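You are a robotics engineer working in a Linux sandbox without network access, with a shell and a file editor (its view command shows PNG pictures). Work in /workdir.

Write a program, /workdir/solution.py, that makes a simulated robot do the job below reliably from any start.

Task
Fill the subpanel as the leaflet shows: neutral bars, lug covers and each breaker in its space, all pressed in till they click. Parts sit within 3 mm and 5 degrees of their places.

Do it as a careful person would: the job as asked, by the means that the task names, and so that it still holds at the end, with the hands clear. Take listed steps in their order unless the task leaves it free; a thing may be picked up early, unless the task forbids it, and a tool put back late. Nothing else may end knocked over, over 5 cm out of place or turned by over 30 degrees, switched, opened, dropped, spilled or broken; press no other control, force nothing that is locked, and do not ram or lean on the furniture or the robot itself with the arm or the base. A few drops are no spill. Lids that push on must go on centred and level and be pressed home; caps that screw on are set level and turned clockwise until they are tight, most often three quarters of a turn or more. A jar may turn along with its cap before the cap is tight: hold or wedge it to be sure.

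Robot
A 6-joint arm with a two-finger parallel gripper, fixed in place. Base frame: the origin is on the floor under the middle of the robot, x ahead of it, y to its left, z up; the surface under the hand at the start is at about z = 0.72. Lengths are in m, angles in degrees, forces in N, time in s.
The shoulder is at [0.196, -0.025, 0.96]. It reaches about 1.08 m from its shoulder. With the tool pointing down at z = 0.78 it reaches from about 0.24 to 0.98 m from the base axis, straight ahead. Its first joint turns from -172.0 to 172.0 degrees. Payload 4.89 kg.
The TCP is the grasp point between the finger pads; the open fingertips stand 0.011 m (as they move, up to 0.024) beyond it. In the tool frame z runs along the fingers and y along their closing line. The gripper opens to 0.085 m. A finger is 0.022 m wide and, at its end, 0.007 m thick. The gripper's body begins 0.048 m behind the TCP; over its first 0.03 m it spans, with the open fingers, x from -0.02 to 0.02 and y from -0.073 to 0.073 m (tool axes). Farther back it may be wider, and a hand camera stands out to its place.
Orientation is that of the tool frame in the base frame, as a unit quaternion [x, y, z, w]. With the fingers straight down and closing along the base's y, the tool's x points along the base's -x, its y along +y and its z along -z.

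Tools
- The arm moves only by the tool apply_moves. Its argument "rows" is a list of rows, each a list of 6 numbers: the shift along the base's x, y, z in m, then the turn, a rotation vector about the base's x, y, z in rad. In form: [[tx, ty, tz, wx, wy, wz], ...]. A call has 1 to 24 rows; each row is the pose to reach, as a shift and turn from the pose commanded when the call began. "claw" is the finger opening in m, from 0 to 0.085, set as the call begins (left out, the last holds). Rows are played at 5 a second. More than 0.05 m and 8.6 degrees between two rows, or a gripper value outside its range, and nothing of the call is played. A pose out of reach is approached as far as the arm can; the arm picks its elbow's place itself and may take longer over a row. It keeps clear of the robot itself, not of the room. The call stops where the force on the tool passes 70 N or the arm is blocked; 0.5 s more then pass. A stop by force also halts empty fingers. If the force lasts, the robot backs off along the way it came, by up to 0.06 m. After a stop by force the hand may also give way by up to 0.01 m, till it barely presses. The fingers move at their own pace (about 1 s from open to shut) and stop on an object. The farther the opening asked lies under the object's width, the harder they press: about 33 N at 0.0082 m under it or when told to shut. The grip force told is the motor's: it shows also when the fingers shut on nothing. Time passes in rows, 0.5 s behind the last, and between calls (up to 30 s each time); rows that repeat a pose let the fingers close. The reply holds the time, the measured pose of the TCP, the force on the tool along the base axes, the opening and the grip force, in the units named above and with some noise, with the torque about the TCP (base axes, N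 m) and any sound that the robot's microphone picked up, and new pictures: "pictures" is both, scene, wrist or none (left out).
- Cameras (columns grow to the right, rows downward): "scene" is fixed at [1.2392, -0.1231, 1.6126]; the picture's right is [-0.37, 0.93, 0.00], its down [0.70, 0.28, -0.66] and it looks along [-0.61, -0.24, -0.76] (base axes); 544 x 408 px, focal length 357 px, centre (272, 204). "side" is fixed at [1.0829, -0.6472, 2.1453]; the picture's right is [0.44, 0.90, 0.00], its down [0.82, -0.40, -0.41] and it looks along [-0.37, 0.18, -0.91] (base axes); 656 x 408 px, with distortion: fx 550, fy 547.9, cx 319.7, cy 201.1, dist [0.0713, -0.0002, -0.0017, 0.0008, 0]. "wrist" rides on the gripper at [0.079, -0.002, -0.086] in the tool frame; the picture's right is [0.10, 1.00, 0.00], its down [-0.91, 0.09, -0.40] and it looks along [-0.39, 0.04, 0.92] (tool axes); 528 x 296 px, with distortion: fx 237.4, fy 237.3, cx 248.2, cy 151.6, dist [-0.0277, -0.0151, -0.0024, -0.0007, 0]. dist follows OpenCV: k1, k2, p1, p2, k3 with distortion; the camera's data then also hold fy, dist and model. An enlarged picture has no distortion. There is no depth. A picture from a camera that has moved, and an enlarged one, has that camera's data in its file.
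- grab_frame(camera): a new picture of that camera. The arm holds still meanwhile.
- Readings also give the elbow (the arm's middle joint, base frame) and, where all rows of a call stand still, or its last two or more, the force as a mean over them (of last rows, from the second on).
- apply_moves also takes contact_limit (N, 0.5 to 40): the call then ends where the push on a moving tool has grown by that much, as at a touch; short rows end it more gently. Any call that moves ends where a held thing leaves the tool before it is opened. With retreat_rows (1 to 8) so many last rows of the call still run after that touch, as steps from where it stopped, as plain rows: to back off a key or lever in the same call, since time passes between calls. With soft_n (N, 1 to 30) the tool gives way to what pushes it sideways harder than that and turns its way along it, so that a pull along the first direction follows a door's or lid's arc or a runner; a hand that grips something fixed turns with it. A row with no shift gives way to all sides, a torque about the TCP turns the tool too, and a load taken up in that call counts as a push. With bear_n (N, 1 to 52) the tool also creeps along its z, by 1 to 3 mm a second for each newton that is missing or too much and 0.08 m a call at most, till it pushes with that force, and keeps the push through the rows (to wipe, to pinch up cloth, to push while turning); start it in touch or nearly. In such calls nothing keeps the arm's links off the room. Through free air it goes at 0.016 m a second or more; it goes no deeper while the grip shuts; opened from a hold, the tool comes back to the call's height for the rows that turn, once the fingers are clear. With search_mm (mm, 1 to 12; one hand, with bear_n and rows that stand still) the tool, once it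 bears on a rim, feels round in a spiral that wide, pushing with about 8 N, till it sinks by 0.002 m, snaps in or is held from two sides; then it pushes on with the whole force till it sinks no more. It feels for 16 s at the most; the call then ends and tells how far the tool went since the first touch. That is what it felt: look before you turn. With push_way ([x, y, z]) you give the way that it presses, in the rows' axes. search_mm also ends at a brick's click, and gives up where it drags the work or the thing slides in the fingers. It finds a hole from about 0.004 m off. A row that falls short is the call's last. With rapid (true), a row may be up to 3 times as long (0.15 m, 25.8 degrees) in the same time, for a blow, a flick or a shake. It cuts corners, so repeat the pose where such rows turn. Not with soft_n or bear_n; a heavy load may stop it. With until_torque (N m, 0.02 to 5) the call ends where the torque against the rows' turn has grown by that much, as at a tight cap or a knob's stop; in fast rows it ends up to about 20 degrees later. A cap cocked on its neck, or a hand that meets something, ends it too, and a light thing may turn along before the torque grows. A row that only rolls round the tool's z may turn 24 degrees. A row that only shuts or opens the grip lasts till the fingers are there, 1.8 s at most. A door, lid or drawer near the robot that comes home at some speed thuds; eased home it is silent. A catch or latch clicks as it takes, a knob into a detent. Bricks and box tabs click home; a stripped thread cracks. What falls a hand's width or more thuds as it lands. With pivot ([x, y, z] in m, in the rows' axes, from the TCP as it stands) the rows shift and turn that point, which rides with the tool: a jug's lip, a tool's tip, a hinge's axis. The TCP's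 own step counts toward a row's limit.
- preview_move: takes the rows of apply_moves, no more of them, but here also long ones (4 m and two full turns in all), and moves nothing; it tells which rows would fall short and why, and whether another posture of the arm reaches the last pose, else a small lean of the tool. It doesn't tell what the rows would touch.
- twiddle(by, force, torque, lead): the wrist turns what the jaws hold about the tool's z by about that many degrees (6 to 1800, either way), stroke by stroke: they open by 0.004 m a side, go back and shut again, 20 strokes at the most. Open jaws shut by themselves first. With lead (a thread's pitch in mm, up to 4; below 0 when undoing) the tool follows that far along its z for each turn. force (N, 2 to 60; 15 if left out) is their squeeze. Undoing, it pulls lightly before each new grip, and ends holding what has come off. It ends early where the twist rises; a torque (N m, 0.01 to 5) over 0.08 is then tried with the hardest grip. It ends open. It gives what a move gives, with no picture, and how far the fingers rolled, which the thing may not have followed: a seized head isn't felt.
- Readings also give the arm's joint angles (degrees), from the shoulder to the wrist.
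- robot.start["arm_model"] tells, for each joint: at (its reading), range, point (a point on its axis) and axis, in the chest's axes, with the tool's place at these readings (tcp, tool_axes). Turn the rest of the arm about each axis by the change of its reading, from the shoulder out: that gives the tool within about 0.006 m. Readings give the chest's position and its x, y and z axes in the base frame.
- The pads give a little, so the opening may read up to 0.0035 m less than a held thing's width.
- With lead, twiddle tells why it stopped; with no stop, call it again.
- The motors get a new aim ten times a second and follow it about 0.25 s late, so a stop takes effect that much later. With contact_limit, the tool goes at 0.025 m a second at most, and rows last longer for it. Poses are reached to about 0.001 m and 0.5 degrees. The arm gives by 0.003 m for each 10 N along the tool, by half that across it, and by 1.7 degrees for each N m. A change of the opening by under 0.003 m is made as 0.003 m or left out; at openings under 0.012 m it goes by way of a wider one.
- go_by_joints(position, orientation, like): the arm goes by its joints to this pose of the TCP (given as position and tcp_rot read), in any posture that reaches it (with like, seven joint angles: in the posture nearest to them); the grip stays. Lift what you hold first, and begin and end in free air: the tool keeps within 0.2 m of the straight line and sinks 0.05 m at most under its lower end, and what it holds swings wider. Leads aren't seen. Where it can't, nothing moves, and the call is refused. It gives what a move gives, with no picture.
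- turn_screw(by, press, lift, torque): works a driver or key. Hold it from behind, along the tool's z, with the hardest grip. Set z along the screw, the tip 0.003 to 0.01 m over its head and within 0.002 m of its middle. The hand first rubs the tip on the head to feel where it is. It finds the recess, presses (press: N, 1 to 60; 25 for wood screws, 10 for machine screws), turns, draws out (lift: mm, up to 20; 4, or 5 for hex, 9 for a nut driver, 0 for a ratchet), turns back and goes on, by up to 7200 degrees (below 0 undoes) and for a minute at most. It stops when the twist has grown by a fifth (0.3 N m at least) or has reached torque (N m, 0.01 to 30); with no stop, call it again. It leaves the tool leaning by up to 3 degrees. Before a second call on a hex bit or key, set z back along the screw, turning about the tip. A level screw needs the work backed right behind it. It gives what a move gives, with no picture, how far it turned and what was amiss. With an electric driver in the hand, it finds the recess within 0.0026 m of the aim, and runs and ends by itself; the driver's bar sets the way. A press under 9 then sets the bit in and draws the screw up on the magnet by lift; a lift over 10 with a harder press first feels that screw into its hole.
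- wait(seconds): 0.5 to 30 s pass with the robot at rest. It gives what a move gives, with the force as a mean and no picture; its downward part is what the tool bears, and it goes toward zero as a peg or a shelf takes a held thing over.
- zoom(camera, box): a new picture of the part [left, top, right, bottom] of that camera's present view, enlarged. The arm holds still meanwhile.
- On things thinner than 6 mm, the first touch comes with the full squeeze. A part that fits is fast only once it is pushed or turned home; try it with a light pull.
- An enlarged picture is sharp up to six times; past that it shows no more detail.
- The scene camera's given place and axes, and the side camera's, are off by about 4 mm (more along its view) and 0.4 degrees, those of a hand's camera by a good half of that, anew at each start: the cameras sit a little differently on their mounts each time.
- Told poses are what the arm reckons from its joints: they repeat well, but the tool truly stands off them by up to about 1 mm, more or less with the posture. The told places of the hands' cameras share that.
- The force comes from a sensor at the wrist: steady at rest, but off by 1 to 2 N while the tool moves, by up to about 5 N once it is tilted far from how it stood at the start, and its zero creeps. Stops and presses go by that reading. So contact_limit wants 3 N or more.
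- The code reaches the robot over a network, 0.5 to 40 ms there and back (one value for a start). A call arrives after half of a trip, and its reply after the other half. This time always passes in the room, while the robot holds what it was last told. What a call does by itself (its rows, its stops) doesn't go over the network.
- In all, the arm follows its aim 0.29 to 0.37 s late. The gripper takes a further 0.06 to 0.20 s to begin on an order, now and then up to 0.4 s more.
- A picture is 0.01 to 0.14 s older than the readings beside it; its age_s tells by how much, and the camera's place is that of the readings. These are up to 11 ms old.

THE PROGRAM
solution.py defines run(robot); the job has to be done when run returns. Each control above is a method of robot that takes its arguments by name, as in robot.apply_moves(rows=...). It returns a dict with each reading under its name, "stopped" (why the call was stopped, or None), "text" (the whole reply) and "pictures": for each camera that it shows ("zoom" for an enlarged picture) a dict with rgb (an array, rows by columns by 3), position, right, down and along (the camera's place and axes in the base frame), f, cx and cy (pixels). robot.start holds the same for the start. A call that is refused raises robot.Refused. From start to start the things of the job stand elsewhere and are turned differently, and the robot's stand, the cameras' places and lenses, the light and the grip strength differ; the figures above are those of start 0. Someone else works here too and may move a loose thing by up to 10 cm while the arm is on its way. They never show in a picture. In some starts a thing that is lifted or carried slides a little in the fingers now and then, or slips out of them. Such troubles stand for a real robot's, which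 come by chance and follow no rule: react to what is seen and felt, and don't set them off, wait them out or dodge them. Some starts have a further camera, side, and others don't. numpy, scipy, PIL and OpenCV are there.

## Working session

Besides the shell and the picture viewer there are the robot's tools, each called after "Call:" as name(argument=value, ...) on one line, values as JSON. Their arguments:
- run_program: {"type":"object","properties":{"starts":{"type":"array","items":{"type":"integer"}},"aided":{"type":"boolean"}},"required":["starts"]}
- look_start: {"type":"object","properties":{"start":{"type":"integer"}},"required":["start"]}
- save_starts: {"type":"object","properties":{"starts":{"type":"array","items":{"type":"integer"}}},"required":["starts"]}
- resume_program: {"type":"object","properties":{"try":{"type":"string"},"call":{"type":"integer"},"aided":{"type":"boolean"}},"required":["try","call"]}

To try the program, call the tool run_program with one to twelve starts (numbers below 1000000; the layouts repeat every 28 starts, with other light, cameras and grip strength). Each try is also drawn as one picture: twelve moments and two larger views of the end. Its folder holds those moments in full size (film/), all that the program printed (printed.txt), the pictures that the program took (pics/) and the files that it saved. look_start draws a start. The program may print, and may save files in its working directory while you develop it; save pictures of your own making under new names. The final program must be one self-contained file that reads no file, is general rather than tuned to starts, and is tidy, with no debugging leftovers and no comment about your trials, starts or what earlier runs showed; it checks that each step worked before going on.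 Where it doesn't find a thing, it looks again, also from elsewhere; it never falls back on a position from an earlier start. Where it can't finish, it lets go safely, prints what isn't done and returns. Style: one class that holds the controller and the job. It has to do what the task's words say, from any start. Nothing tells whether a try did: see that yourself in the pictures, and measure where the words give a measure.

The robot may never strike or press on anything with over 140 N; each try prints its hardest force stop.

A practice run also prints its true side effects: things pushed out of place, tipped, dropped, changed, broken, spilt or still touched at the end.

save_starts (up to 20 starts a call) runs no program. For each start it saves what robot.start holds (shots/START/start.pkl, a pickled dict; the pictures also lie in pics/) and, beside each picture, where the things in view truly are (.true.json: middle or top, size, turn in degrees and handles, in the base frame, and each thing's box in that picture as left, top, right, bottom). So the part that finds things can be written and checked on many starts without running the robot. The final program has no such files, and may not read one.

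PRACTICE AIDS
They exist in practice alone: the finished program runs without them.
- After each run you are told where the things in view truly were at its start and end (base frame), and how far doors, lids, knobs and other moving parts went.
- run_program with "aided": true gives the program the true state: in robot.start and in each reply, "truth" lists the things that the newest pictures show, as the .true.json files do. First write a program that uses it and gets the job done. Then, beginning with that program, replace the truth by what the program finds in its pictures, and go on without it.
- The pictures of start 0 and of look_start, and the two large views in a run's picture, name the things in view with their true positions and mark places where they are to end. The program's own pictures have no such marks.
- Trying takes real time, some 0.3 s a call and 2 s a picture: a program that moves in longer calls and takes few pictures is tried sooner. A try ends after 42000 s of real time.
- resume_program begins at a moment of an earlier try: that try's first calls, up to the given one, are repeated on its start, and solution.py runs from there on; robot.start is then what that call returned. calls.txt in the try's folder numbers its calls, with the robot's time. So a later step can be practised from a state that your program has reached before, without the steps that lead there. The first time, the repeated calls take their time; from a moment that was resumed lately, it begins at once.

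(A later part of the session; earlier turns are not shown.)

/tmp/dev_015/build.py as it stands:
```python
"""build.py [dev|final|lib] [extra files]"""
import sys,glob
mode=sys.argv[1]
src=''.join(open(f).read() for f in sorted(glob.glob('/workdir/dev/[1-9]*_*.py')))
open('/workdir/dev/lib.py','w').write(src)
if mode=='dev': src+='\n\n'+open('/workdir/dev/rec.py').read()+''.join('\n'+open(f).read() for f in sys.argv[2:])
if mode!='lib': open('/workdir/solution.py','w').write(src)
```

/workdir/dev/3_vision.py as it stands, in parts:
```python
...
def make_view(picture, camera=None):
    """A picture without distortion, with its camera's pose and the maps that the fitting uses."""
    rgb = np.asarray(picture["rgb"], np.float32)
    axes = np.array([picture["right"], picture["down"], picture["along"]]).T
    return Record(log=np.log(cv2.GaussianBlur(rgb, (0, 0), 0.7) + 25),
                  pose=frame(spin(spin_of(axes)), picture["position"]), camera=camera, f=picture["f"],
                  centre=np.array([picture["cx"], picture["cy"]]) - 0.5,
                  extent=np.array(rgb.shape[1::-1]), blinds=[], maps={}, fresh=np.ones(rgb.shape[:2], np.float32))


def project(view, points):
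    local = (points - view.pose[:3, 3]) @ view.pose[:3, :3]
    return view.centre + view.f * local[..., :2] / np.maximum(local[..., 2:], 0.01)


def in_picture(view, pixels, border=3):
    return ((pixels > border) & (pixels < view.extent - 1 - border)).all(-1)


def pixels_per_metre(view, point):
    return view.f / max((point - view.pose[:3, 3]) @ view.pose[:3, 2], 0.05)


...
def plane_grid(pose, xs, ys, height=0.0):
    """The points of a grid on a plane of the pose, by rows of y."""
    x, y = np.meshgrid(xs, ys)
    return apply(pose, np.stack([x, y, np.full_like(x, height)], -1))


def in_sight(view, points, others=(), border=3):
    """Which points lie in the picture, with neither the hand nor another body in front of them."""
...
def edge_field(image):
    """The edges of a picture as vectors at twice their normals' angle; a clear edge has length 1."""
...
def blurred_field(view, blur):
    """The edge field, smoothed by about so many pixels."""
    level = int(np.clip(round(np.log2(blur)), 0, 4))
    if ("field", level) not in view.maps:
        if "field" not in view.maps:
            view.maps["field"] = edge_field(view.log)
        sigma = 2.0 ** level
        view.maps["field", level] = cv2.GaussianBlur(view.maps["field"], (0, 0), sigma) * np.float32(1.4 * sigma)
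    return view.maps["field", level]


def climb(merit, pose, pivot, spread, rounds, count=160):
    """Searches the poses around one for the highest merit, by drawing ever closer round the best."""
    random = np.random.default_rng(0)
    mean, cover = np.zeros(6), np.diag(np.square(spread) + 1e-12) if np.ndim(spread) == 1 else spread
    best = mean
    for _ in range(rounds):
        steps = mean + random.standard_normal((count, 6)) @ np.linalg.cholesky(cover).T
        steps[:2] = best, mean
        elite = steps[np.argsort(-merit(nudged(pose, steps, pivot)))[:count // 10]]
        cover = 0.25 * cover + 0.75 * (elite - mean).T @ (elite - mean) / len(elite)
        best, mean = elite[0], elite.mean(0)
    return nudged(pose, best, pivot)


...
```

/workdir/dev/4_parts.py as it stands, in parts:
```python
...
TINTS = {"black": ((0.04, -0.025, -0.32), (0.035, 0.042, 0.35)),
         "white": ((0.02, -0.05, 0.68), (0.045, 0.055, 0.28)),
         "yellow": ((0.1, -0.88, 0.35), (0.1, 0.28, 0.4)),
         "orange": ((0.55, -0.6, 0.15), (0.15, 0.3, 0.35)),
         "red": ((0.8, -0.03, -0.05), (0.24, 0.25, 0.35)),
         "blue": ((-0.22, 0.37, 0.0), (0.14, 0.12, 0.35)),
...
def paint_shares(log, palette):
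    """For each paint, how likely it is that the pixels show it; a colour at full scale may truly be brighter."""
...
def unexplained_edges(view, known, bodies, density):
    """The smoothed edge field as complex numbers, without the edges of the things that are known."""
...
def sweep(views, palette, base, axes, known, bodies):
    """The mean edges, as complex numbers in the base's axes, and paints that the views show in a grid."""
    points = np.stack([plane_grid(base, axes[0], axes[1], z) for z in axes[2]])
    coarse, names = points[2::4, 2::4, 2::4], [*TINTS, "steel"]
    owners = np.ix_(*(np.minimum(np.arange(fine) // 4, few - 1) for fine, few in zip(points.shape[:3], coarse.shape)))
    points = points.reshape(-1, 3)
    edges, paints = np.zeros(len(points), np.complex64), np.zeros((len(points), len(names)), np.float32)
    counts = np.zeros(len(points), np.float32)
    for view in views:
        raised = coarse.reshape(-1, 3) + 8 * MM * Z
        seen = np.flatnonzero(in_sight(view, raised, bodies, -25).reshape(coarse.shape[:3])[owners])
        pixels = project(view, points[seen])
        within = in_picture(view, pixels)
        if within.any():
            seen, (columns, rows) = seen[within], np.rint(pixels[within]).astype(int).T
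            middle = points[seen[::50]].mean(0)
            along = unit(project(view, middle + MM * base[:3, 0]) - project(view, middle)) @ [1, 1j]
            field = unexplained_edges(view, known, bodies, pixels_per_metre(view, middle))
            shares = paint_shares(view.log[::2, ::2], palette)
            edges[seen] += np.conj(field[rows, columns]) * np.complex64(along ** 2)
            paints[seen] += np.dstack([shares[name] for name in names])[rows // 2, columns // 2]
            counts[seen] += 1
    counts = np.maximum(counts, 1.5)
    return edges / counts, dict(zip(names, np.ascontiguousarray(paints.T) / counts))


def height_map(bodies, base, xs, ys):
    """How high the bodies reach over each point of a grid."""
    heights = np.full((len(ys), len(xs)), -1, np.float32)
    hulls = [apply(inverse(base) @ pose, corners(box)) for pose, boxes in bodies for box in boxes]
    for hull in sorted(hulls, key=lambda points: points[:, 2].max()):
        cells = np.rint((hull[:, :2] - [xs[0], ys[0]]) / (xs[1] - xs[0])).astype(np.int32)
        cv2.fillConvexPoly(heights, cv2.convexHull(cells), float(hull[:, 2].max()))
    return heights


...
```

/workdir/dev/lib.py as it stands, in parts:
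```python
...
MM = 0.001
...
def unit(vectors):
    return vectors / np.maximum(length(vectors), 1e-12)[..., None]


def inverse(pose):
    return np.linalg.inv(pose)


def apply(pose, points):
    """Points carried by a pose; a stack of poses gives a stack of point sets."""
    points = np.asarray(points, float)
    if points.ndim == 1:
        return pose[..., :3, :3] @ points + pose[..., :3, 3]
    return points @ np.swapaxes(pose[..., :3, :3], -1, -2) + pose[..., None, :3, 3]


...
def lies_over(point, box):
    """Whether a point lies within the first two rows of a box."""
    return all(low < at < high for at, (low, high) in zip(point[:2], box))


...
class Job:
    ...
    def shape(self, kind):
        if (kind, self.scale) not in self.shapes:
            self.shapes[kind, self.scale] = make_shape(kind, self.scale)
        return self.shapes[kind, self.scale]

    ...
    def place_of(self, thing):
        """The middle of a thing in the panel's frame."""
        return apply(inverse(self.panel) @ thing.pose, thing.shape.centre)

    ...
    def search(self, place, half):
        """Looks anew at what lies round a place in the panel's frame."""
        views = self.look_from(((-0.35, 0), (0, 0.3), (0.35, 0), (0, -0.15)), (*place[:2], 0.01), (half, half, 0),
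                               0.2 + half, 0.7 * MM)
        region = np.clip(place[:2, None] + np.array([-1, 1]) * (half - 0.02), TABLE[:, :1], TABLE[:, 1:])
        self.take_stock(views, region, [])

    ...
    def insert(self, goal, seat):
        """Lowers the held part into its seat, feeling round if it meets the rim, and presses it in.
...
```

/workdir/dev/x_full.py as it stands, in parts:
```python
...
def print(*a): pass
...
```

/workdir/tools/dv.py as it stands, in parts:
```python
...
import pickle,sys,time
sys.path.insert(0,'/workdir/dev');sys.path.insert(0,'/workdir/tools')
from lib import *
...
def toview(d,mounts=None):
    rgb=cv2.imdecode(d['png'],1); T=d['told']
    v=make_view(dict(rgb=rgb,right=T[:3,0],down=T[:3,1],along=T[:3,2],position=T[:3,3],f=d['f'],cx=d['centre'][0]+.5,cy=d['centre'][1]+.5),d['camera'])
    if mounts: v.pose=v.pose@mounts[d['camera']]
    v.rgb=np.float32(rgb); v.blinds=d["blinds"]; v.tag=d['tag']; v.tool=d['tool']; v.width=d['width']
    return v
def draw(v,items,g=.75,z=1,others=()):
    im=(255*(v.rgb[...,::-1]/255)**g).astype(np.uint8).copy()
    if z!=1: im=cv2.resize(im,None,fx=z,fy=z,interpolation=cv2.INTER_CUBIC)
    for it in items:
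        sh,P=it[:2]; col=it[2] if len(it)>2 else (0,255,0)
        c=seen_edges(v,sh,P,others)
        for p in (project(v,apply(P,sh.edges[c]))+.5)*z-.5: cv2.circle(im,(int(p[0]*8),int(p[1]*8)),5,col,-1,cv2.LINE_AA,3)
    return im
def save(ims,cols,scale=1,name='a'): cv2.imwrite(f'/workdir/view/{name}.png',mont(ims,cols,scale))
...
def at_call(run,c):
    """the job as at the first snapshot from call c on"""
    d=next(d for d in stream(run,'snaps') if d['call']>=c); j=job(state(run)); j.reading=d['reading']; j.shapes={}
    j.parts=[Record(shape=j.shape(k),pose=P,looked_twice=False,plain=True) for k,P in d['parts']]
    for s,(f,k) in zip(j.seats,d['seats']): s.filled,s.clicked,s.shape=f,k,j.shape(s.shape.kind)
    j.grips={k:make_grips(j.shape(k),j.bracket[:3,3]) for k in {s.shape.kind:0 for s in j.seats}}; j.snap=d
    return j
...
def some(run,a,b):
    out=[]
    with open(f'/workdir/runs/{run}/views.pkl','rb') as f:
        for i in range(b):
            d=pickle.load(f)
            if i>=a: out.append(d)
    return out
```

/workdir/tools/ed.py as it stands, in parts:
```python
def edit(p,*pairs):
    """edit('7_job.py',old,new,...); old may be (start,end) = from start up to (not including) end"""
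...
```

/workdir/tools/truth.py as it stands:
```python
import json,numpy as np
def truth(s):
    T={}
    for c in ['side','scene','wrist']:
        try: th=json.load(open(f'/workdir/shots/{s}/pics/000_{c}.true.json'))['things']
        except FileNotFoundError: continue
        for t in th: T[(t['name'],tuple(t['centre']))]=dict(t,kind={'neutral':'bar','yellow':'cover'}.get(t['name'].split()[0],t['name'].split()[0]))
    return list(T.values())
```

```bash
cd /workdir; python3 tools/lg.py 023_start72 | fold -w 4000; python3 tools/lg.py 023_start72 119 200 | cut -c1-200
```

```text
023_start72 {119/77 survey 16/16} ba^2@-26,11L15w11>SL15 {127/79 ERR row 18: SLIP; the commanded pose is now the measured on [<lambda> insert carry travel] [-88 -84 113]} {147/90 search 16/16} ba^1@28,9L15w17 {154/91 ERR row 7: SLIP [<lambda> pick slide] [277 95 95]} {180/108 search 16/16} ba^4@28,9L15w17>^0@37,24L75 ba^0@37,23L45w11>^2@45,22L45 {204/113 ERR row 9: SLIP [<lambda> set_down carry travel] [395 218 139]} {221/125 search 16/16} ba^2@41,19w11g15 {227/126 ERR the fingers did not close on the part [<lambda> pick] [423 186 19]} {242/136 search 16/16}. {350/199 survey 15/15} {428/248 survey 14/15} {447/259 search 15/15}. co^2@34,14w25g18>S.. re^2@25,-10w41g13>S... re^2@30,-10L14w23+6>^2@45,22L15. bl^0@-40,6L15w70+6>^2@-45,22L74. wh^2@-36,-10L15w23>^2@-45,22L15. re^2@36,-10L15w23>^2@45,22L15. bl^0@-44,-9L12w38g14>^0@-45,25L15 bl^0@-45,22L45w70+15>^2@-45,22L45. {837/352 ERR something lies over the seat [<lambda> insert] [110 -0 102]} {838/352 PUT AWAY} {862/363 search 3/3}.. {1003/437 survey 0/1} {1025/452 search 1/1} {1093/495 survey 1/1} {1166/543 survey 0/1} {1190/557 search 1/1} {1264/603 survey 2/1} {1277/611 LEFT [part 2 of the leaflet (bar) is not pressed into its place]} {1277/611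 END 1929.797400712967 t 2551.2} 
119/77 inspect 16 parts of 16 ba^1@28,9 bl^0@-40,6 bl^0@-44,-9
119/77 survey 16 parts of 16 ba^1@28,9 bl^0@-40,6 bl^0@-44,-9
119/77 PICK bar up 2 [-265 113 8] lean 15 w11+20 gap 30
122/78 fit approach bar sup 0.89 p0.93 n195 (0.5 0.2 0.0|-0.0 -0.0 -0.0) w31.5 true [-0.3 -0.3 0.4]
126/79 fit measure_grip bar sup 0.83 p0.65 n116 (-0.0 -0.2 -0.0|0.0 -0.0 -0.1) w11.2 true [0.2 0.8 0.9]
126/79 SEAT lean 15 gap 30
127/79 ! [row 18: SLIP] [0.0 0.4 0.1]
127/79 ERR row 18: SLIP; the commanded pose is now the measured on [<lambda> insert carry travel] [-88 -84 113]
147/90 inspect 16 parts of 16 ba^1@28,9 bl^0@-40,6 bl^0@-44,-9 ba^1@-8,-6
147/90 search 16 parts of 16 ba^1@28,9 bl^0@-40,6 bl^0@-44,-9 ba^1@-8,-6
147/90 PICK bar up 1 [281 99 5] lean 15 w17+20 gap 30
151/91 fit approach bar sup 0.81 p0.73 n224 (0.0 0.0 0.3|-0.0 -0.0 -0.0) w36.7 true [0.1 -0.1 -0.6]
154/91 ! [row 7: SLIP] [-0.2 0.2 -0.4]
154/91 ERR row 7: SLIP [<lambda> pick slide] [277 95 95]
180/108 inspect 16 parts of 16 bl^0@-40,6 bl^0@-44,-9 ba^1@-8,-6 ba^4@28,9
180/108 search 16 parts of 16 bl^0@-40,6 bl^0@-44,-9 ba^1@-8,-6 ba^4@28,9
180/108 PICK bar up 4 [285 97 5] lean 15 w17+20 gap 30
183/109 fit approach bar sup 0.81 p0.87 n216 (-0.5 0.0 0.2|-0.0 -0.0 -0.0) w36.7 true [-0 -0.3 0.2]
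187/110 fit measure_grip bar sup 0.86 p0.54 n154 (-0.0 -0.7 -0.1|0.0 -0.0 0.2) w16.8 true [0 0.8 -0.6]
187/110 DOWN up 0 [374 245 32] lean 75 gap 30
190/111 fit measure_grip bar sup 0.85 p0.87 n154 (-0.1 0.6 0.0|0.0 -0.1 -0.0) w16.8 true [-0.4 -0.2 -0 ]
194/111 PICK bar up 0 [375 237 32] lean 45 w11+20 gap 30
199/112 fit approach bar sup 0.84 p0.67 n259 (0.0 -0.9 -1.2|0.2 0.0 0.0) w31.5 true [-0.2 -0.1 1 ]
```

```bash
cd /workdir; cat dev/2_shapes.py dev/6_grips.py
```

```text
# ---------------------------------------------------------------- shapes
# The panel's frame lies on the board under its middle: x along the row of spaces, y to the leaflet.

PITCH, SPACES, HOLE_PITCH = 25.4, 14, 10.5
PAN_TOP, BOARD_THICKNESS = 22.0, 15.0
BOARD_HEIGHT = 0.735  # roughly, in metres: a first guess for the cameras
LUGS = ((-140, 88, 39), (-65, 88, 39))
HOLDERS = ((-90, -92, 44), (90, -92, 44))
ENTRIES = {"bar": 5.6, "cover": 18.8, "breaker": 12.0}  # how far over its seat a part meets its guides
POLES = {"red": 1, "blue": 1, "white": 1, "orange": 2, "green": 2}


def block(x, y, half_x, half_y, low, high, colour=None):
    return ((x - half_x, x + half_x), (y - half_y, y + half_y), (low, high)), colour


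def panel_design():
    blocks = [block(0, 0, 210.4, 128.2, 0, 4, "steel"), block(0, 0, 183.3, 44, 4, PAN_TOP, "black"),
              block(0, -51, 183.3, 7, 4, PAN_TOP, "black"),
              block(105, 89.1, 65.2, 23.2, 4, 4.2, "white"),
              block(0, -51.15, 178.1, 6.25, PAN_TOP, PAN_TOP + 0.15, "white")]
    for side in (-1, 1):
        blocks += [block(side * 209.1, 0, 1.3, 128.2, 4, 68.6, "steel"),
                   block(0, side * 126.9, 210.4, 1.3, 4, 68.6, "steel"),
                   block(side * 180.65, 0, 2.65, 44, PAN_TOP, 32.2, "black"),
                   block(0, side * 41.35, 183.3, 2.65, PAN_TOP, 32.2, "black")]
        for x, y, z in HOLDERS:
            blocks += [block(x + side * 52.3, y, 2.2, 10.7, z, 49.6, "black"),
                       block(x, y + side * 8.45, 54.5, 2.25, z, 49.6, "black")]
    blocks += [block(x, y, 54.5, 10.7, 4, z, "black") for x, y, z in HOLDERS]
    blocks += [block(x, y, 17.6, 17.6, 4, 38.8, "black") for x, y, _ in LUGS]
    blocks += [block(x, y, 10.1, 10.1, 38.8, 55.3, "steel") for x, y, _ in LUGS]
    blocks += [block((k - 6.5) * PITCH, 23.1, 1.4, 9.8, PAN_TOP, 34, "brass") for k in range(SPACES)]
    return blocks, [((x, y, 57.8), Z, 4.25, "black") for x, y, _ in LUGS]


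def board_design():
    """The board under the panel, with its corner brackets and the cleats beside the parts' slots."""
    blocks = [block(0, 0, 450, 170, -BOARD_THICKNESS, 0)]
    slots = [(283, 0, 28.5), (355.5, 0, 15.5), (414.5, 0, 15.5)] + [(x, -112, 15.5) for x in (271, 330, 389.5)]
    for side, edge in itertools.product((-1, 1), repeat=2):
        blocks += [block(side * 217, edge * 111, 6, 30, 0, 13), block(side * 193, edge * 135, 30, 6, 0, 13)]
        blocks += [block(side * x + edge * half, y, 2, 20, 0, 5.5) for x, y, half in slots]
        blocks += [block(side * x, 105 + edge * 9, 5, 2, 0, 5.5) for x in (265, 345)]
    return np.array([box for box, _ in blocks], float)


def leaflet_design():
    """The sheet, from the middle of its lower edge, and the frames that are printed on it."""
    frames = [block(x, y, 50.25, 65.75, 0, 0.15, "white") for x in np.arange(-1.5, 2) * 100.5 for y in (70.5, 202)]
    return [block(0, 148.5, 210, 148.5, -5, 0, "white")] + frames, []


def breaker_design(colour):
    poles, case = POLES[colour], "white" if colour == "white" else "black"
    half = poles * PITCH / 2 - 0.3
    blocks = [block(0, 0, half, 38, 0, 41.6, case), block(0, 0, half, 22, 41.6, 57.3, case),
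              block(0, -4, half - 5.9, 3.6, 57.3, 67, "black" if colour == "white" else colour),
              block(0, 0, half, 22, 57.3, 57.5, colour)]
    dots = [(((k - (poles - 1) / 2) * PITCH, -30, 43.4), Z, 3.6, "brass") for k in range(poles)]
    if colour == "white":
        dots.append(((0, 12.5, 58.2), Z, 3.3, "yellow"))
    return blocks, dots


def bar_design():
    along = HOLE_PITCH * np.arange(-4, 5)
    holes = [((x, side * 6.05, 11), side * Y, 2.1, "black") for x in along for side in (-1, 1)]
    return [block(0, 0, 50, 6, 0, 18, "steel")], holes + [((x, 0, 19.6), Z, 2.7, "brass") for x in along]


def cover_design():
    walls = [block(side * 12, 0, 1.5, 13.5, 0, 19, "yellow") for side in (-1, 1)]
    walls += [block(0, side * 12, 13.5, 1.5, 0, 19, "yellow") for side in (-1, 1)]
    return walls + [block(0, 0, 13.5, 13.5, 19, 23, "yellow")], []


def spaced(low, high, step):
    count = max(1, round((high - low) / step))
    return low + (np.arange(count) + 0.5) * (high - low) / count


def creases(boxes, step):
    """Points and directions along the edges of a body made of boxes; a thin box is a print on it."""
    points, ways = [], []
    solids = boxes[(np.diff(boxes)[..., 0] > 1).all(1)]
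    for box, axis in itertools.product(boxes, range(3)):
        thin = box[2, 1] - box[2, 0] < 1
        if thin and axis == 2:
            continue
        spans = [box[0], box[1], box[2, 1:] if thin else box[2]]
        spans[axis] = spaced(*box[axis], step)
        line = np.array(list(itertools.product(*spans)))
        a, b = np.delete(np.eye(3), axis, 0) * 0.5
        filled = sum(inside(line + i * a + j * b, solids).astype(int) for i in (-1, 1) for j in (-1, 1))
        line = line[filled == 2 if thin else filled % 2 == 1]
        points.append(line)
        ways.append(np.tile(np.eye(3)[axis], (len(line), 1)))
    return np.vstack(points), np.vstack(ways)


def faces(boxes, colours, step):
    """Points on the outer faces of a body made of boxes, with their normals and colours."""
    points, normals, paints = [], [], []
    for (box, colour), axis, side in itertools.product(zip(boxes, colours), range(3), (0, 1)):
        if box[2, 1] - box[2, 0] < 1 and (axis, side) != (2, 1):
            continue
        spans = [spaced(*span, step) for span in box]
        spans[axis] = box[axis, side:side + 1]
        normal = np.eye(3)[axis] * (2 * side - 1)
        grid = np.array(list(itertools.product(*spans)))
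        grid = grid[~inside(grid + 0.1 * normal, boxes)]
        points += list(grid)
        normals += [normal] * len(grid)
        paints += [colour] * len(grid)
    return np.array(points), np.array(normals), np.array(paints)


def make_shape(kind, scale):
    """The model of a thing: its boxes, points on its edges and coloured points on its faces."""
    designs = {"panel": panel_design, "leaflet": leaflet_design, "bar": bar_design, "cover": cover_design}
    blocks, dots = designs[kind]() if kind in designs else breaker_design(kind)
    step = {"panel": 6.0, "leaflet": 12.0, "bar": 2.5, "cover": 2.0}.get(kind, 3.0)
    boxes = np.array([box for box, _ in blocks], float)
    edges, ways = creases(boxes, step)
    if kind == "cover" or kind in POLES:
        top = boxes[-1:] if kind == "cover" else boxes[1:2]
        seam, along = creases(top, step)
        keep = (seam[:, 2] == top[0, 2, 0]) & ((along[:, 1] == 1) | (kind == "cover"))
        edges, ways = np.vstack([edges, seam[keep]]), np.vstack([ways, along[keep]])
    skin, normals, paints = faces(boxes, [colour for _, colour in blocks], 2 * step)
    for centre, normal, radius, colour in dots:
        spokes = turn(normal, np.arange(0, 360, 60)) @ X
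        edges, ways = np.vstack([edges, centre + radius * spokes]), np.vstack([ways, np.cross(normal, spokes)])
        bare = length(skin - centre) > radius + 1.2
        skin, normals = np.vstack([skin[bare], centre]), np.vstack([normals[bare], normal])
        paints = np.append(paints[bare], colour)
    size = scale * MM
    bounds = size * np.stack([boxes[:, :, 0].min(0), boxes[:, :, 1].max(0)], 1)
    return Record(kind=kind, size=size, boxes=boxes * size, bounds=bounds, centre=bounds.mean(1), step=step * size,
                  edges=edges * size, ways=ways, skin=skin * size, normals=normals, paints=paints,
                  main_paints=sorted({blocks[0][1], blocks[-1][1]}))


# ---------------------------------------------------------------- grips

UPS = np.vstack([np.eye(3), -np.eye(3)])  # the axes of a part that may point up as it rests
CRUISE = 78 * MM  # over the board: higher than the loose parts


def turns_needed(kind):
    """For each way up, how often a part has to be set down before it can go into its seat."""
    return np.array([1, 2, 0, 1, 2, 2] if kind == "bar" else [1, 1, 0, 1, 1, 2])


def way_up(pose):
    return (UPS @ pose[2, :3]).argmax()


def turns_left(part):
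    return turns_needed(part.shape.kind)[way_up(part.pose)]


def lean_cost(downwardness, most=92):
    """What it costs to lean the tool, given the cosine of its lean."""
    lean = np.degrees(np.arccos(np.clip(downwardness, -1, 1)))
    return np.where(lean < most, (lean / 18) ** 2, np.inf)


def all_corners(boxes):
    return np.vstack([corners(box) for box in boxes])


def handles(shape):
    """The pairs of opposite faces that the pads can take, each as a box and the axis across it."""
    if shape.kind in POLES:
        body, head = shape.boxes[:2]
        shoulders = [(np.array([body[0], sorted(ends), body[2]]), 2) for ends in zip(head[1], body[1])]
        return [(head, 1), (body, 1), (np.array([head[0], head[1], (0, head[2, 1])]), 0)] + shoulders
    return [(shape.bounds, axis) for axis in ((1, 2) if shape.kind == "bar" else (0, 1, 2))]


def midplane(box, axis, step, most):
    """A grid through the middle of a box and across an axis, with at most so many points a side."""
    return np.array(list(itertools.product(*(spaced(low, high, 1 if side == axis else max(step, (high - low) / most))
                                             for side, (low, high) in enumerate(box)))))


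def make_grips(shape, camera):
    """A table of the ways to hold a part.

    holds are tool poses in the part's frame; those of a family differ in place alone. floors are
    the hand's heights over the table for each way up. The costs are those of resting the part on
    the table with each way up, and of pressing it into its seat.
    """
    rows, families = [], itertools.count()
    for box, axis in handles(shape):
        across, width = np.eye(3)[axis], box[axis, 1] - box[axis, 0]
        tip, hand = fingertip(width), hand_boxes(camera, width + 4 * MM, width + 3 * MM)
        hand[:2, 2, 1] = tip
        spots, face = midplane(box + [-4 * MM, 4 * MM], axis, 1.5 * MM, 11), midplane(box, axis, 0.5 * MM, 40)
        upright = np.column_stack([np.cross(across, [-Z, -Z, X][axis]), across, [-Z, -Z, X][axis]])
        for angle, roll in itertools.product(range(0, 360, 15), (0, 180)):
            rotation, family = turn(across, angle) @ upright @ turn(Z, roll), next(families)
            holds = frame(rotation, spots + (6 * MM - tip) * rotation[:, 2])
            local = apply(inverse(holds), face)
            under = (abs(local[..., 0]) < 11 * MM) & (abs(local[..., 2] - tip + 18 * MM) < 18 * MM)
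            count = np.maximum(under.sum(1), 1)
            area = count / len(face) * np.prod(np.diff(box)) / width / MM ** 2
            lever = length(under @ face / count[:, None] - shape.centre) / MM
            cost = 1200 / area + 0.15 * lever
            floor = (apply(holds, all_corners(hand)) @ UPS.T).min(1) - (corners(shape.bounds) @ UPS.T).min(0)
            resting = cost[:, None] + lean_cost(-UPS @ rotation[:, 2]) + 2 * np.maximum(4 - floor / MM, 0)
            resting[(floor < 2 * MM) | (UPS @ across != 0) | (UPS @ Z < 0)] = np.inf
            seating = cost + 0.2 * lever + 2 * lean_cost(-rotation[2, 2], 32) + np.maximum(8 - floor[:, 2] / MM, 0)
            seating[(floor[:, 2] < 6.5 * MM) | (shape.kind in POLES)] = np.inf
            good = (area > 55) & (box_gaps(holds, hand, make_solids([(np.eye(4), shape.boxes)]), 2 * MM) > 1.4 * MM)
            if shape.kind == "bar":  # it cannot be measured in the hand if it points at the camera
                good &= abs(unit(apply(holds, camera) - shape.centre)[:, 0]) < 0.88
            rows += [(holds[i], width, family, floor[i], resting[i], seating[i]) for i in np.flatnonzero(good)]
    if shape.kind in POLES:
        # The tips stand just over the shoulders, on which they press, and aside from the last neighbour.
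        width, shoulder = np.ptp(shape.boxes[1, 1]), shape.boxes[1, 2, 0]
        for roll, aside in itertools.product((180, 0), (1.5, 4, 0.5)):
            hold = frame(turn(Z, roll) @ DOWN, [aside * MM, 0, shoulder + 1.5 * MM + fingertip(width)])
            rows.append((hold, width, next(families), shoulder * UPS @ Z, np.full(6, np.inf),
                         abs(aside - 1.5) + (180 - roll) / 30))
    columns = "holds", "widths", "families", "floors", "resting", "seating"
    return Record(**dict(zip(columns, map(np.array, zip(*rows)))))


def fingertip_holds(opening):
    """Poses of the hand, leaning all ways, in which a fingertip touches down at the origin, and their costs."""
    angles = (7, 11, 15, 20) if opening else (15, 30, 45)
    leans = np.array([(0, 0), *itertools.product(angles, range(0, 360, 30))])
    turns = spin(np.radians(leans[:, :1]) * (turn(Z, leans[:, 1]) @ X))[:, None] @ turn(Z, np.arange(0, 360, 30)) @ DOWN
    turns, half = turns.reshape(-1, 3, 3), np.array([11, 3.65 if opening else 7.3, 0]) * MM
    middle = np.array([0, opening / 2 + half[1] if opening else 0, fingertip(opening)])
    return frame(turns) @ shift(half * np.clip(20 * turns[:, 2], -1, 1) - middle), lean_cost(-turns[:, 2, 2])


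def seat_poses(seat):
    """The ways round in which a part fits its seat."""
    return seat.pose @ frame(turn(Z, np.arange(0, 360, {"bar": 180, "cover": 90}.get(seat.shape.kind, 360))))


def resting_poses(shape, up, spot):
    """Poses of a part that rests on a spot with that way up, turned all ways."""
    middle = spot + Z * (abs(UPS[up]) @ (shape.bounds[:, 1] - shape.centre))
    return frame(turn(Z, np.arange(0, 360, 15)) @ swing(UPS[up], Z), middle) @ shift(-shape.centre)
```

```bash
cd /workdir; cat dev/5_arm.py | sed -n 1,155p
```

```text
# ---------------------------------------------------------------- arm, hand and room

DOWN = np.diag([-1.0, 1.0, -1.0])
OPEN = 85 * MM
TABLE = np.array([[-600, 600], [-208, 368]]) * MM
BOARD = board_design()
POST = np.array([-0.18, -0.1])  # on the robot's stand, from the first joint's axis
LEAFLET = frame(turn(X, 60), [0, 175.5 * MM, 65 * MM])  # roughly, in the panel's frame
SHEET = make_shape("leaflet", 1)
LEAFLET_STAND = np.array([[[-216, 216], [166, 350], [-15, 66]], [[-213, 213], [260, 340], [60, 200]]]) * MM


def make_arm(start):
    """The lengths of the arm's links, from the model that the robot tells."""
    model = start["arm_model"]
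    point, axis = np.array(model["point"]), np.array(model["axis"])

    def span(a, b):
        return length(np.cross(point[b] - point[a], axis[a]))

    return Record(origin=start["chest position"] + point[0], upper=span(1, 3), fore=span(3, 4),
                  aside=(point[5] - point[0]) @ axis[1], wrist=abs((point[6] - point[5]) @ axis[5]),
                  hand=(model["tcp"] - point[5]) @ axis[6])


def posture(arm, poses):
    """For tool poses: the joint angles, the play left to the arm as a length, and balls round the links."""
    hub = poses[:, :3, 3] - arm.hand * poses[:, :3, 2] - arm.origin
    radius = np.maximum(length(hub[:, :2]), 2 * arm.aside)
    pan = np.arctan2(hub[:, 1], hub[:, 0]) - np.arcsin(arm.aside / radius)
    plane = turn(Z, np.degrees(pan))
    out, left = plane[:, :, 0], plane[:, :, 1]
    local = np.swapaxes(plane, 1, 2) @ poses[:, :3, :3] @ DOWN
    pitch, lean = np.arctan2(local[:, 0, 2], local[:, 2, 2]), np.arcsin(np.clip(local[:, 1, 2], -1, 1))
    roll = np.arctan2(-local[:, 1, 0], local[:, 1, 1])
    neck = np.cos(pitch)[:, None] * out - np.sin(pitch)[:, None] * Z
    wrist = hub - arm.wrist * neck - arm.aside * left
    bend = np.arccos(np.clip((length(wrist) ** 2 - arm.upper ** 2 - arm.fore ** 2) / (2 * arm.upper * arm.fore), -1, 1))
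    lift = (np.arctan2(np.sum(wrist * out, 1), wrist[:, 2])
            - np.arctan2(arm.fore * np.sin(bend), arm.upper + arm.fore * np.cos(bend)))
    elbow = arm.upper * (np.sin(lift)[:, None] * out + np.cos(lift)[:, None] * Z)
    angles = np.degrees(np.column_stack([pan, lift, bend, lift + bend - pitch, lean + np.pi / 2, roll]))
    play = 5 * MM * np.minimum(angles - [-120, -30, 12, 19, 27, -172], [160, 85, 146, 179, 144, 172] - angles).min(1)
    forearm = unit(wrist - elbow)
    balls = [(share * elbow + 0.138 * left, 0.047) for share in np.linspace(0.45, 0.9, 10)]
    balls += [(share * elbow + aside * left, 0.08) for share, aside in ((0.923, 0.161), (0.973, 0.125), (1.02, 0.089))]
    balls += [(elbow + ahead * forearm + aside * left, 0.058)
              for ahead, aside in ((0, 0.032), (0.027, 0), (0.055, -0.033))]
    balls += [(elbow + share * (wrist - elbow), 0.046 if share < 0.85 else 0.055) for share in np.linspace(0.2, 1, 9)]
    balls += [(wrist + aside * left, 0.048) for aside in (-0.02, 0.045, 0.09, arm.aside)]
    balls += [(hub - back * neck, 0.048) for back in (0.05, 0.12)]
    balls += [(hub + ahead * poses[:, :3, 2], 0.046) for ahead in (-0.02, 0.02, 0.06)]
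    centres, radii = np.stack([ball for ball, _ in balls], 1), np.array([radius for _, radius in balls])
    play = np.minimum(play, length(np.linspace(elbow, wrist, 9)[..., :2] - POST).min(0) - 0.159)
    return angles, play, centres + arm.origin, radii


def fingertip(opening):
    """How far the fingertips stand beyond the TCP at an opening."""
    return (np.sqrt(57.15 ** 2 - (opening / MM / 2 - 5.5) ** 2) - 32.95) * MM


def hand_boxes(camera, opening, closing=None):
    """Boxes round the hand in the tool frame, the two pads first, as it goes from one opening to another."""
    closing = opening if closing is None else closing
    inner, face = closing / MM / 2, opening / MM / 2
    tip, drawn = fingertip(closing) / MM, fingertip(opening) / MM
    fingers = [((-11, 11), (inner, face + 7.3), (drawn - 37.5, tip)),
               ((-8, 8), (inner + 4, face + 14), (drawn - 20, tip - 8)),
               ((-9, 9), (inner + 4, face + 20), (drawn - 36, tip - 19)),
               ((-19.5, 19.5), (inner - 2, face + 31), (-48, tip - 37))]
    boxes = [(x, sorted(side * np.array(y)), z) for x, y, z in fingers for side in (-1, 1)]
    x, y, z = camera / MM
    boxes += [((-14, 14), (-58, 58), (-50, -34)), ((-20, 20), (-73, 73), (-100, -48)),
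              ((-32, 32), (-32, 32), (-160, -72)), ((-54, 42), (-20, 20), (-160, -80)),
              ((-20, 20), (-47, 47), (-160, -90)), ((30, x), (-12, 12), (z - 32, z - 4)),
              ((x - 16, x + 26), (y - 17, y + 17), (z - 32, z + 6))]
    return np.array(boxes) * MM


def make_solids(bodies):
    """The boxes of bodies, given as pairs of a pose and boxes, in one table for the collision tests."""
    return Record(centres=np.vstack([apply(pose, boxes.mean(2)) for pose, boxes in bodies]),
                  halves=np.vstack([np.diff(boxes)[..., 0] / 2 for _, boxes in bodies]),
                  axes=np.vstack([np.tile(pose[:3, :3], (len(boxes), 1, 1)) for pose, boxes in bodies]))


def offsets_in(solids, points):
    """Where points lie in each solid's own axes, from its middle."""
    axes = np.hstack(solids.axes)
    origin = np.einsum("ki,kij->kj", solids.centres, solids.axes)
    return (points @ axes).reshape(points.shape[:-1] + origin.shape) - origin


def nearby(solids, points, reach):
    """Those solids that come within reach of the points' bounding box."""
    extent = np.einsum("kij,kj->ki", abs(solids.axes), solids.halves) + reach
    points = points.reshape(-1, 3)
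    keep = ((solids.centres + extent > points.min(0)) & (solids.centres - extent < points.max(0))).all(1)
    keep[0] = True
    return Record(centres=solids.centres[keep], halves=solids.halves[keep], axes=solids.axes[keep])


def ball_gaps(centres, radii, solids):
    """For each set of balls, its least gap to the solids."""
    if len(centres) > 200:
        return np.concatenate([ball_gaps(centres[i:i + 200], radii, solids) for i in range(0, len(centres), 200)])
    if not len(centres):
        return np.zeros(0)
    solids = nearby(solids, centres, radii.max() + 0.04)
    beyond = np.maximum(abs(offsets_in(solids, centres)) - solids.halves, 0)
    return (length(beyond).min(2) - radii).min(1)


def box_gaps(poses, boxes, solids, enough=0.03):
    """For each pose, the least gap between the boxes that it carries and the solids."""
    if len(poses) > 200:
        return np.concatenate([box_gaps(poses[i:i + 200], boxes, solids, enough) for i in range(0, len(poses), 200)])
    gaps = np.full(len(poses), float(enough))
    if not len(poses):
        return gaps
    halves, centres = np.diff(boxes)[..., 0] / 2, apply(poses, boxes.mean(2))
    solids = nearby(solids, centres, length(halves).max() + enough)
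    offsets = offsets_in(solids, centres)
    close = length(np.maximum(abs(offsets) - solids.halves, 0)) - length(halves)[:, None] < enough
    n, m, k = np.nonzero(close)
    own = np.swapaxes(poses[n, :3, :3], 1, 2) @ solids.axes[k]
    axes = np.concatenate([np.broadcast_to(np.eye(3), own.shape), own] + [np.cross(own, e) for e in np.eye(3)], 1)
    sizes = length(axes)
    clear = (abs(axes @ offsets[n, m, k, :, None]) - abs(axes) @ solids.halves[k, :, None]
             - abs(axes @ np.swapaxes(own, 1, 2)) @ halves[m, :, None])[..., 0]
    np.minimum.at(gaps, n, np.where(sizes > 0.01, clear / np.maximum(sizes, 0.01), -1).max(1))
    return gaps


def load_gaps(poses, load, solids):
    return np.min([box_gaps(poses @ pose, boxes, solids) for pose, boxes in load], 0)


def between(a, b, stride):
    """Poses on the straight way from a, which is left out, to b."""
    step = motion(a, b)
    count = 1 + int(max(length(step[:3]) / stride, angle_between(a, b) / 4))
    return nudged(a, np.outer(np.arange(1, count + 1) / count, step), a[:3, 3])


def glide(arm, a, b):
    """Poses on the straight way from a, which is left out, to b, with the wrist's joints turning evenly."""
    pan, lift, bend, nod, lean, roll = posture(arm, np.stack([a, b]))[0].T
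    ends = np.column_stack([pan, lift + bend - nod, 90 - lean, -roll])
    count = 1 + int(max(length(motion(a, b)[:3]) / 0.02, abs(ends[1] - ends[0]).sum() / 4))
    about_z, about_y, about_x, rolled = map(turn, (Z, Y, X, Z), np.linspace(*ends, count + 1)[1:].T)
    return frame(about_z @ about_y @ about_x @ rolled @ DOWN, np.linspace(a[:3, 3], b[:3, 3], count + 1)[1:])
```

```bash
cd /workdir; cat > /tmp/e.py <<'E'
import sys; sys.path.insert(0,'/workdir/tools')
from ed import edit
edit('4_parts.py',('    points = np.stack([plane_grid(base, axes[0], axes[1], z)','def height_map'),'''    points = np.stack([np.float32(plane_grid(base, axes[0], axes[1], z)) for z in axes[2]])
    coarse = points[2::4, 2::4, 2::4] + 8 * MM * Z
    owners = np.ix_(*(np.minimum(np.arange(fine) // 4, few - 1) for fine, few in zip(points.shape[:3], coarse.shape)))
    points = points.reshape(-1, 3)
    counts, edges = np.zeros(len(points), np.float32), np.zeros(len(points), np.complex64)
    paints = {name: np.zeros_like(counts) for name in [*TINTS, "steel"]}
    for view in views:
        seen = np.flatnonzero(in_sight(view, coarse.reshape(-1, 3), bodies, -25).reshape(coarse.shape[:3])[owners])
        if not len(seen):
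            continue
        middle = points[seen[::50]].mean(0)
        along = unit(project(view, middle + MM * base[:3, 0]) - project(view, middle)) @ [1, 1j]
        field = unexplained_edges(view, known, bodies, pixels_per_metre(view, middle))
        shares = paint_shares(view.log[::2, ::2], palette)
        for cells in np.array_split(seen, 1 + len(seen) // 50000):
            pixels = project(view, points[cells])
            within = in_picture(view, pixels)
            cells, (columns, rows) = cells[within], np.rint(pixels[within]).astype(int).T
            counts[cells] += 1
            edges[cells] += np.conj(field[rows, columns]) * np.complex64(along ** 2)
            for name, total in paints.items():
                total[cells] += shares[name][rows // 2, columns // 2]
    for total in (edges, *paints.values()):
        total /= np.maximum(counts, 1.5)
    return edges, paints


''')
edit('3_vision.py',('    if ("field", level) not in view.maps:','def climb'),'''    if level not in view.fields:
        sigma = 2.0 ** level
        view.fields[level] = cv2.GaussianBlur(edge_field(view.log), (0, 0), sigma) * np.float32(1.4 * sigma)
    return view.fields[level]


''','blinds=[], maps={}, fresh','blinds=[], fields={}, fresh')
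E
cat tools/ed.py; python3 /tmp/e.py; grep -n "maps" dev/[1-9]*.py; python3 dev/build.py lib; python3 tools/t_mem.py 023_start60
```

```text
def edit(p,*pairs):
    """edit('7_job.py',old,new,...); old may be (start,end) = from start up to (not including) end"""
    s=open('/workdir/dev/'+p).read()
    for a,b in zip(pairs[::2],pairs[1::2]):
        if isinstance(a,tuple):
            assert s.count(a[0])==1,(s.count(a[0]),a[0]); i=s.index(a[0]); a=s[i:s.index(a[1],i+1) if a[1] else None]
        assert s.count(a)==1,(s.count(a),a)
        s=s.replace(a,b)
    open('/workdir/dev/'+p,'w').write(s)
dev/3_vision.py:6:    """A picture without distortion, with its camera's pose and the maps that the fitting uses."""
imports 78/78
job 95/102
grips 121/133 {'bar': 5296, 'cover': 15192, 'orange': 7632, 'red': 9108, 'white': 9108, 'blue': 9108, 'green': 7632}
views 24 (296, 528, 3) 233/233
sweep 309/333 1.1s
guesses 171 240/309 2.7s 29.3464
find 8 300/300 10.8s [np.float64(0.626), np.float64(0.698), np.float64(0.674), np.float64(0.701), np.float64(0.721), np.float64(0.64), np.float64(0.609), np.float64(0.566)]
freed 190/300
plan 190/190
```

```bash
cd /workdir; cat > /tmp/t1.py <<'E'
import sys; sys.path.insert(0,'/workdir/tools')
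from dv import *
for run,c in (('023_start72',148),):
    j=at_call(run,c)
    for p in j.parts:
        if lies_over(j.place_of(p),j.shape('panel').bounds):
            print(run,j.scale,p.shape.kind,j.place_of(p)*1000/j.scale); print((inverse(j.panel)@p.pose)[:3,:3]); P=p
    print(j.panel, apply(inverse(j.panel),j.arm.origin))
    R=some(run,87,90); save([draw(toview(d,j.mounts),[]) for d in R]+[draw(toview(some(run,80,81)[0],j.mounts),[])],2)
E
python3 /tmp/t1.py; python3 tools/lg.py 021_start30 | cut -c1-900
```

```text
023_start72 0.9236106167503236 bar [-89.44 -68.17  10.38]
[[ 1.    0.    0.01]
 [ 0.01 -0.   -1.  ]
 [-0.    1.   -0.  ]]
[[ 0.77 -0.64  0.    0.56]
 [ 0.64  0.77  0.   -0.52]
 [ 0.    0.    1.    0.73]
 [ 0.    0.    0.    1.  ]] [-0.05  0.72  0.23]
021_start30 {120/74 survey 16/16} ba^1@-28,7L15w18>^3@31,25L75 ba^3@31,24L75w12>SL15 {144/79 ERR row 21: SLIP; the commanded pose is now the measured on [<lambda> insert carry travel _f] [-46 -91 112]} {163/90 search 16/16} ba^1@29,10L15w18+12>^0@40,25L75 ba^0@41,26L30w12>^2@47,24L60 ba^2@47,24L15w12>SL15 {294/152 survey 14/15} {313/163 search 15/15} {392/211 survey 14/15} {425/233 search 15/15} {496/277 survey 14/15} {515/288 search 15/15} co^2@-42,7L15w27>SL15 co^2@40,16w27g19>S {550/296 CHAOS co [223 -0 88]} {551/296 ! [heard: thud] [1.0 -0.3 0.4]}... {734/378 CHAOS re [-167 -0 109]} {758/391 search 12/12} re^4@-19,7L43w25>^2@47,24L45. {782/396 CHAOS re [80 0 109]} {806/409 search 12/12} re^0@1,-1L45w76+9>^2@51,6L45. {830/414 CHAOS re [-33 0 109]} {854/427 search 12/12} re^3@2,0L50w44+12>^2@-51,19L45. re^3@-7,0L48w44+6>^2@-51,5L44. {925/450 ERR row 10: SLIP; the commanded pose is now 
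```

View /workdir/view/a.png

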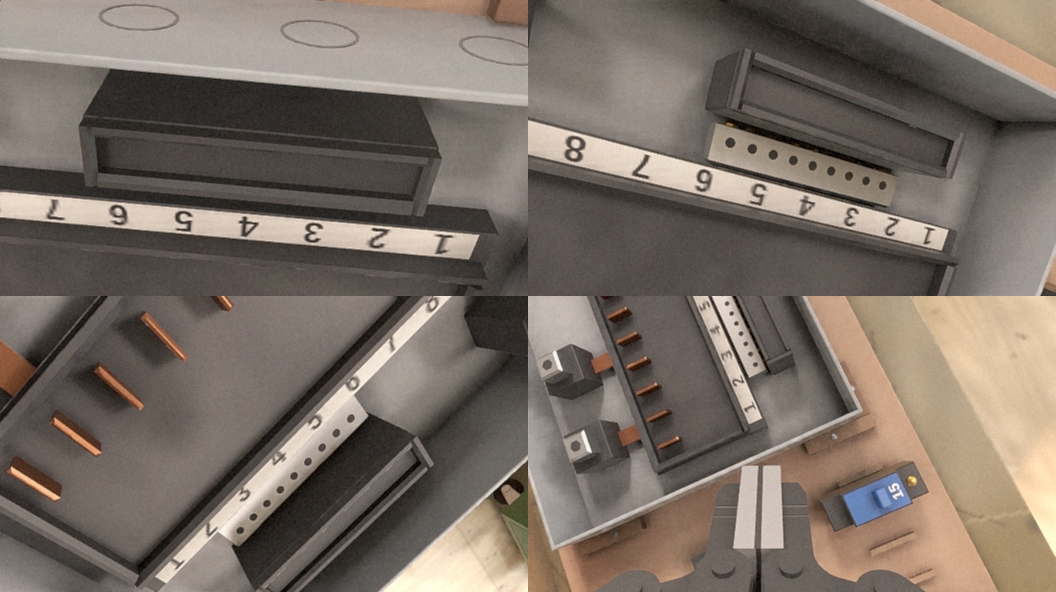

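```bash
cd /workdir; grep -h "ERR.*SLIP" runs/02[123]_*/log.txt | sed -E 's/.*ERR (row [0-9]+).*(\[.<lambda>.*\]) (\[.*\])/\1 \2 \3/' | tr -d "'" | awk '{$1=$1};1' | sed 's/<lambda>, //' | sort -k3,5 | tr '\n' ';' | cut -c1-3500; echo; grep -c PICK runs/02[23]_*/log.txt | awk -F: '{s+=$2} END {print s, "picks"}'; for r in runs/02[23]_*; do echo -n "${r#runs/}:$(grep -c 'ERR.*SLIP' $r/log.txt) "; done
```

```text
497 picks
022_start56:0 022_start57:0 022_start60:0 022_start62:0 022_start64:0 022_start65:0 022_start66:0 022_start67:0 022_start69:0 022_start77:0 023_start58:0 023_start59:0 023_start60:0 023_start70:0 023_start71:0 023_start72:0 023_start73:0 023_start75:0 023_start76:0 023_start78:0 023_start80:0 023_start82:0 
```

```bash
cd /workdir; grep -h ERR runs/023_start72/log.txt | head -2; grep -h "ERR.*left the\|ERR.*slip" runs/01[5789]_*/log.txt runs/02[0123]_*/log.txt | sed -E "s/.*ERR (row [0-9]+).*\[('<lambda>'.*)\] (\[.*\])/\2 \1 \3/" | tr -d "',." | awk '{$1=$1};1' | sed 's/<lambda> //;s/carry //' | sort | tr '\n' ';' | cut -c1-3500; echo; for r in runs/02[23]_*; do echo -n "${r#runs/02?_start}:$(grep -c 'ERR.*left the\|ERR.*slip' $r/log.txt) "; done
```

```text
[334s c127 v79] ERR stopped in row 18: the held thing left the tool; the commanded pose is now the measured on ['<lambda>', 'insert', 'carry', 'travel', '_c'] [-88. -84. 113.]
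[404s c154 v91] ERR stopped in row 7: the held thing left the tool; the commanded pose is now the measured one ['<lambda>', 'pick', 'slide', '_c'] [277.  95.  95.]
[1030s c763 v222] ERR stopped in row 3: the held thing left the tool; the commanded pose is now the measured one [press_home press _c] [-111 -0 83];[1063s c780 v222] ERR stopped in row 3: the held thing left the tool; the commanded pose is now the measured one [press_home press _c] [-112 -1 84];[1099s c797 v222] ERR stopped in row 3: the held thing left the tool; the commanded pose is now the measured one [press_home press _c] [-111 -1 84];[1114s c538 v172] ERR stopped in row 22: the held thing left the tool; the commanded pose is now the measured on [insert travel _c] [ 68 -1 169];[1133s c814 v222] ERR stopped in row 3: the held thing left the tool; the commanded pose is now the measured one [press_home press _c] [-112 -0 84];[1141s c686 v233] ERR stopped in row 6: the held thing left the tool; the commanded pose is now the measured one [pick slide _c] [-469 243 104];[1147s c563 v169] ERR stopped in row 19: the held thing left the tool; the commanded pose is now the measured on [set_down travel _c] [-485 160 129];[1151s c499 v175] ERR stopped in row 8: the held thing left the tool; the commanded pose is now the measured one [pick slide _c] [352 -0 142];[1170s c831 v222] ERR stopped in row 3: the held thing left the tool; the commanded pose is now the measured one [press_home press _c] [-111 -1 84];[1177s c573 v175] ERR stopped in row 11: the held thing left the tool; the commanded pose is now the measured on [pick slide _c] [460 226 102];[1204s c848 v222] ERR stopped in row 3: the held thing left the tool; the commanded pose is now the measured one [press_home press _c] [-111 1 84];[1217s c549 v197] ERR stopped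 in row 5: the held thing left the tool; the commanded pose is now the measured one [pick slide _c] [ 264 -114 111];[1238s c865 v222] ERR stopped in row 3: the held thing left the tool; the commanded pose is now the measured one [press_home press _c] [-111 -0 84];[1243s c589 v191] ERR stopped in row 9: the held thing left the tool; the commanded pose is now the measured one [insert travel _c] [115 -1 171];[1264s c766 v258] ERR stopped in row 7: the held thing left the tool; the commanded pose is now the measured one [insert travel _c] [165 -0 173];[1276s c882 v222] ERR stopped in row 3: the held thing left the tool; the commanded pose is now the measured one [press_home press _c] [-111 -1 84];[1296s c830 v226] ERR stopped in row 2: the held thing left the tool; the commanded pose is now the measured one [press_home press _c] [109 -3 58];[1312s c899 v222] ERR stopped in row 3: the held thing left the tool; the commanded pose is now the measured one [press_home press _c] [-111 1 84];[1344s c916 v222] ERR stopped in row 3: the held thing left the tool; the commanded pose is now the measured one [press_home press _c] [-112 -3 84];[1401s c882 v245] ERR stopped in row 22: the held thing left the tool; the commanded pose is now the measured on [insert travel _c] [239 79 154];[1405s c950 v222] ERR stopped in row 3: the held thing left the tool; the commanded pose is now the measured one [press_home press _c] [-86 -3 83];[1434s c722 v211] ERR stopped in row 22: the held thing left the tool; the commanded pose is now the measured on [insert travel _c] [355 93 156];[1437s c968 v222] ERR stopped in row 3: the held thing left the tool; the commanded pose is now the measured one [press_home slide _c] [-86 1 111];[1611s c790 v253] ERR stopped in row 12: the held thing left the tool; the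 commanded pose is now the measured on [insert travel _c] [

56:8 57:1 60:0 62:8 64:0 65:3 66:0 67:0 69:0 77:1 58:0 59:0 60:0 70:0 71:0 72:3 73:0 75:0 76:3 78:1 80:1 82:0 
```

```bash
cd /workdir; python3 - <<'E'
import glob,re,collections
out=collections.defaultdict(list)
for f in sorted(glob.glob('runs/0[12][0-9]_*/log.txt')):
    if f<'runs/013': continue
    kind=''
    for l in open(f):
        m=re.search(r'PICK (\w+)',l)
        if m: kind=m.group(1)[:2]
        m=re.search(r"ERR stopped in row (\d+): the held.*?\[('.*?)\] \[(.*)\]",l)
        if m and 'press' not in m.group(2):
            k=' '.join(w for w in re.findall(r"'(\w+)'",m.group(2)) if w[0]!='_' and w!='carry')
            out[k].append('%s r%s(%s)'%(kind,m.group(1),','.join('%d'%float(x) for x in m.group(3).split())) if 'insert' in k else 'r'+m.group(1))
for k,v in out.items(): print(k,len(v),' '.join(sorted(v)))
E
```

```text
insert travel 27 ba r10(283,138,134) ba r18(-88,-84,113) ba r20(190,24,165) ba r21(-46,-91,112) bl r13(359,101,160) bl r17(-358,102,157) bl r20(-332,69,161) bl r21(-329,64,162) bl r22(239,79,154) bl r22(68,-1,169) bl r8(419,177,151) co r4(235,150,132) gr r22(356,93,157) gr r7(165,0,173) or r10(-16,0,151) or r14(-148,0,161) or r8(-267,1,143) re r10(-282,1,172) re r12(229,0,169) re r22(355,93,156) re r4(-312,0,166) re r5(471,235,146) re r9(115,-1,171) re r9(202,-76,160) wh r22(0,-1,172) wh r22(295,-14,168) wh r6(-267,-90,148)
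pick slide 18 r10 r10 r11 r5 r5 r6 r6 r6 r6 r6 r6 r6 r7 r7 r7 r8 r8 r8
set_down travel 7 r18 r18 r19 r5 r7 r7 r9
set_down obstructed slide 2 r2 r6
pick set_claw 1 r1
```

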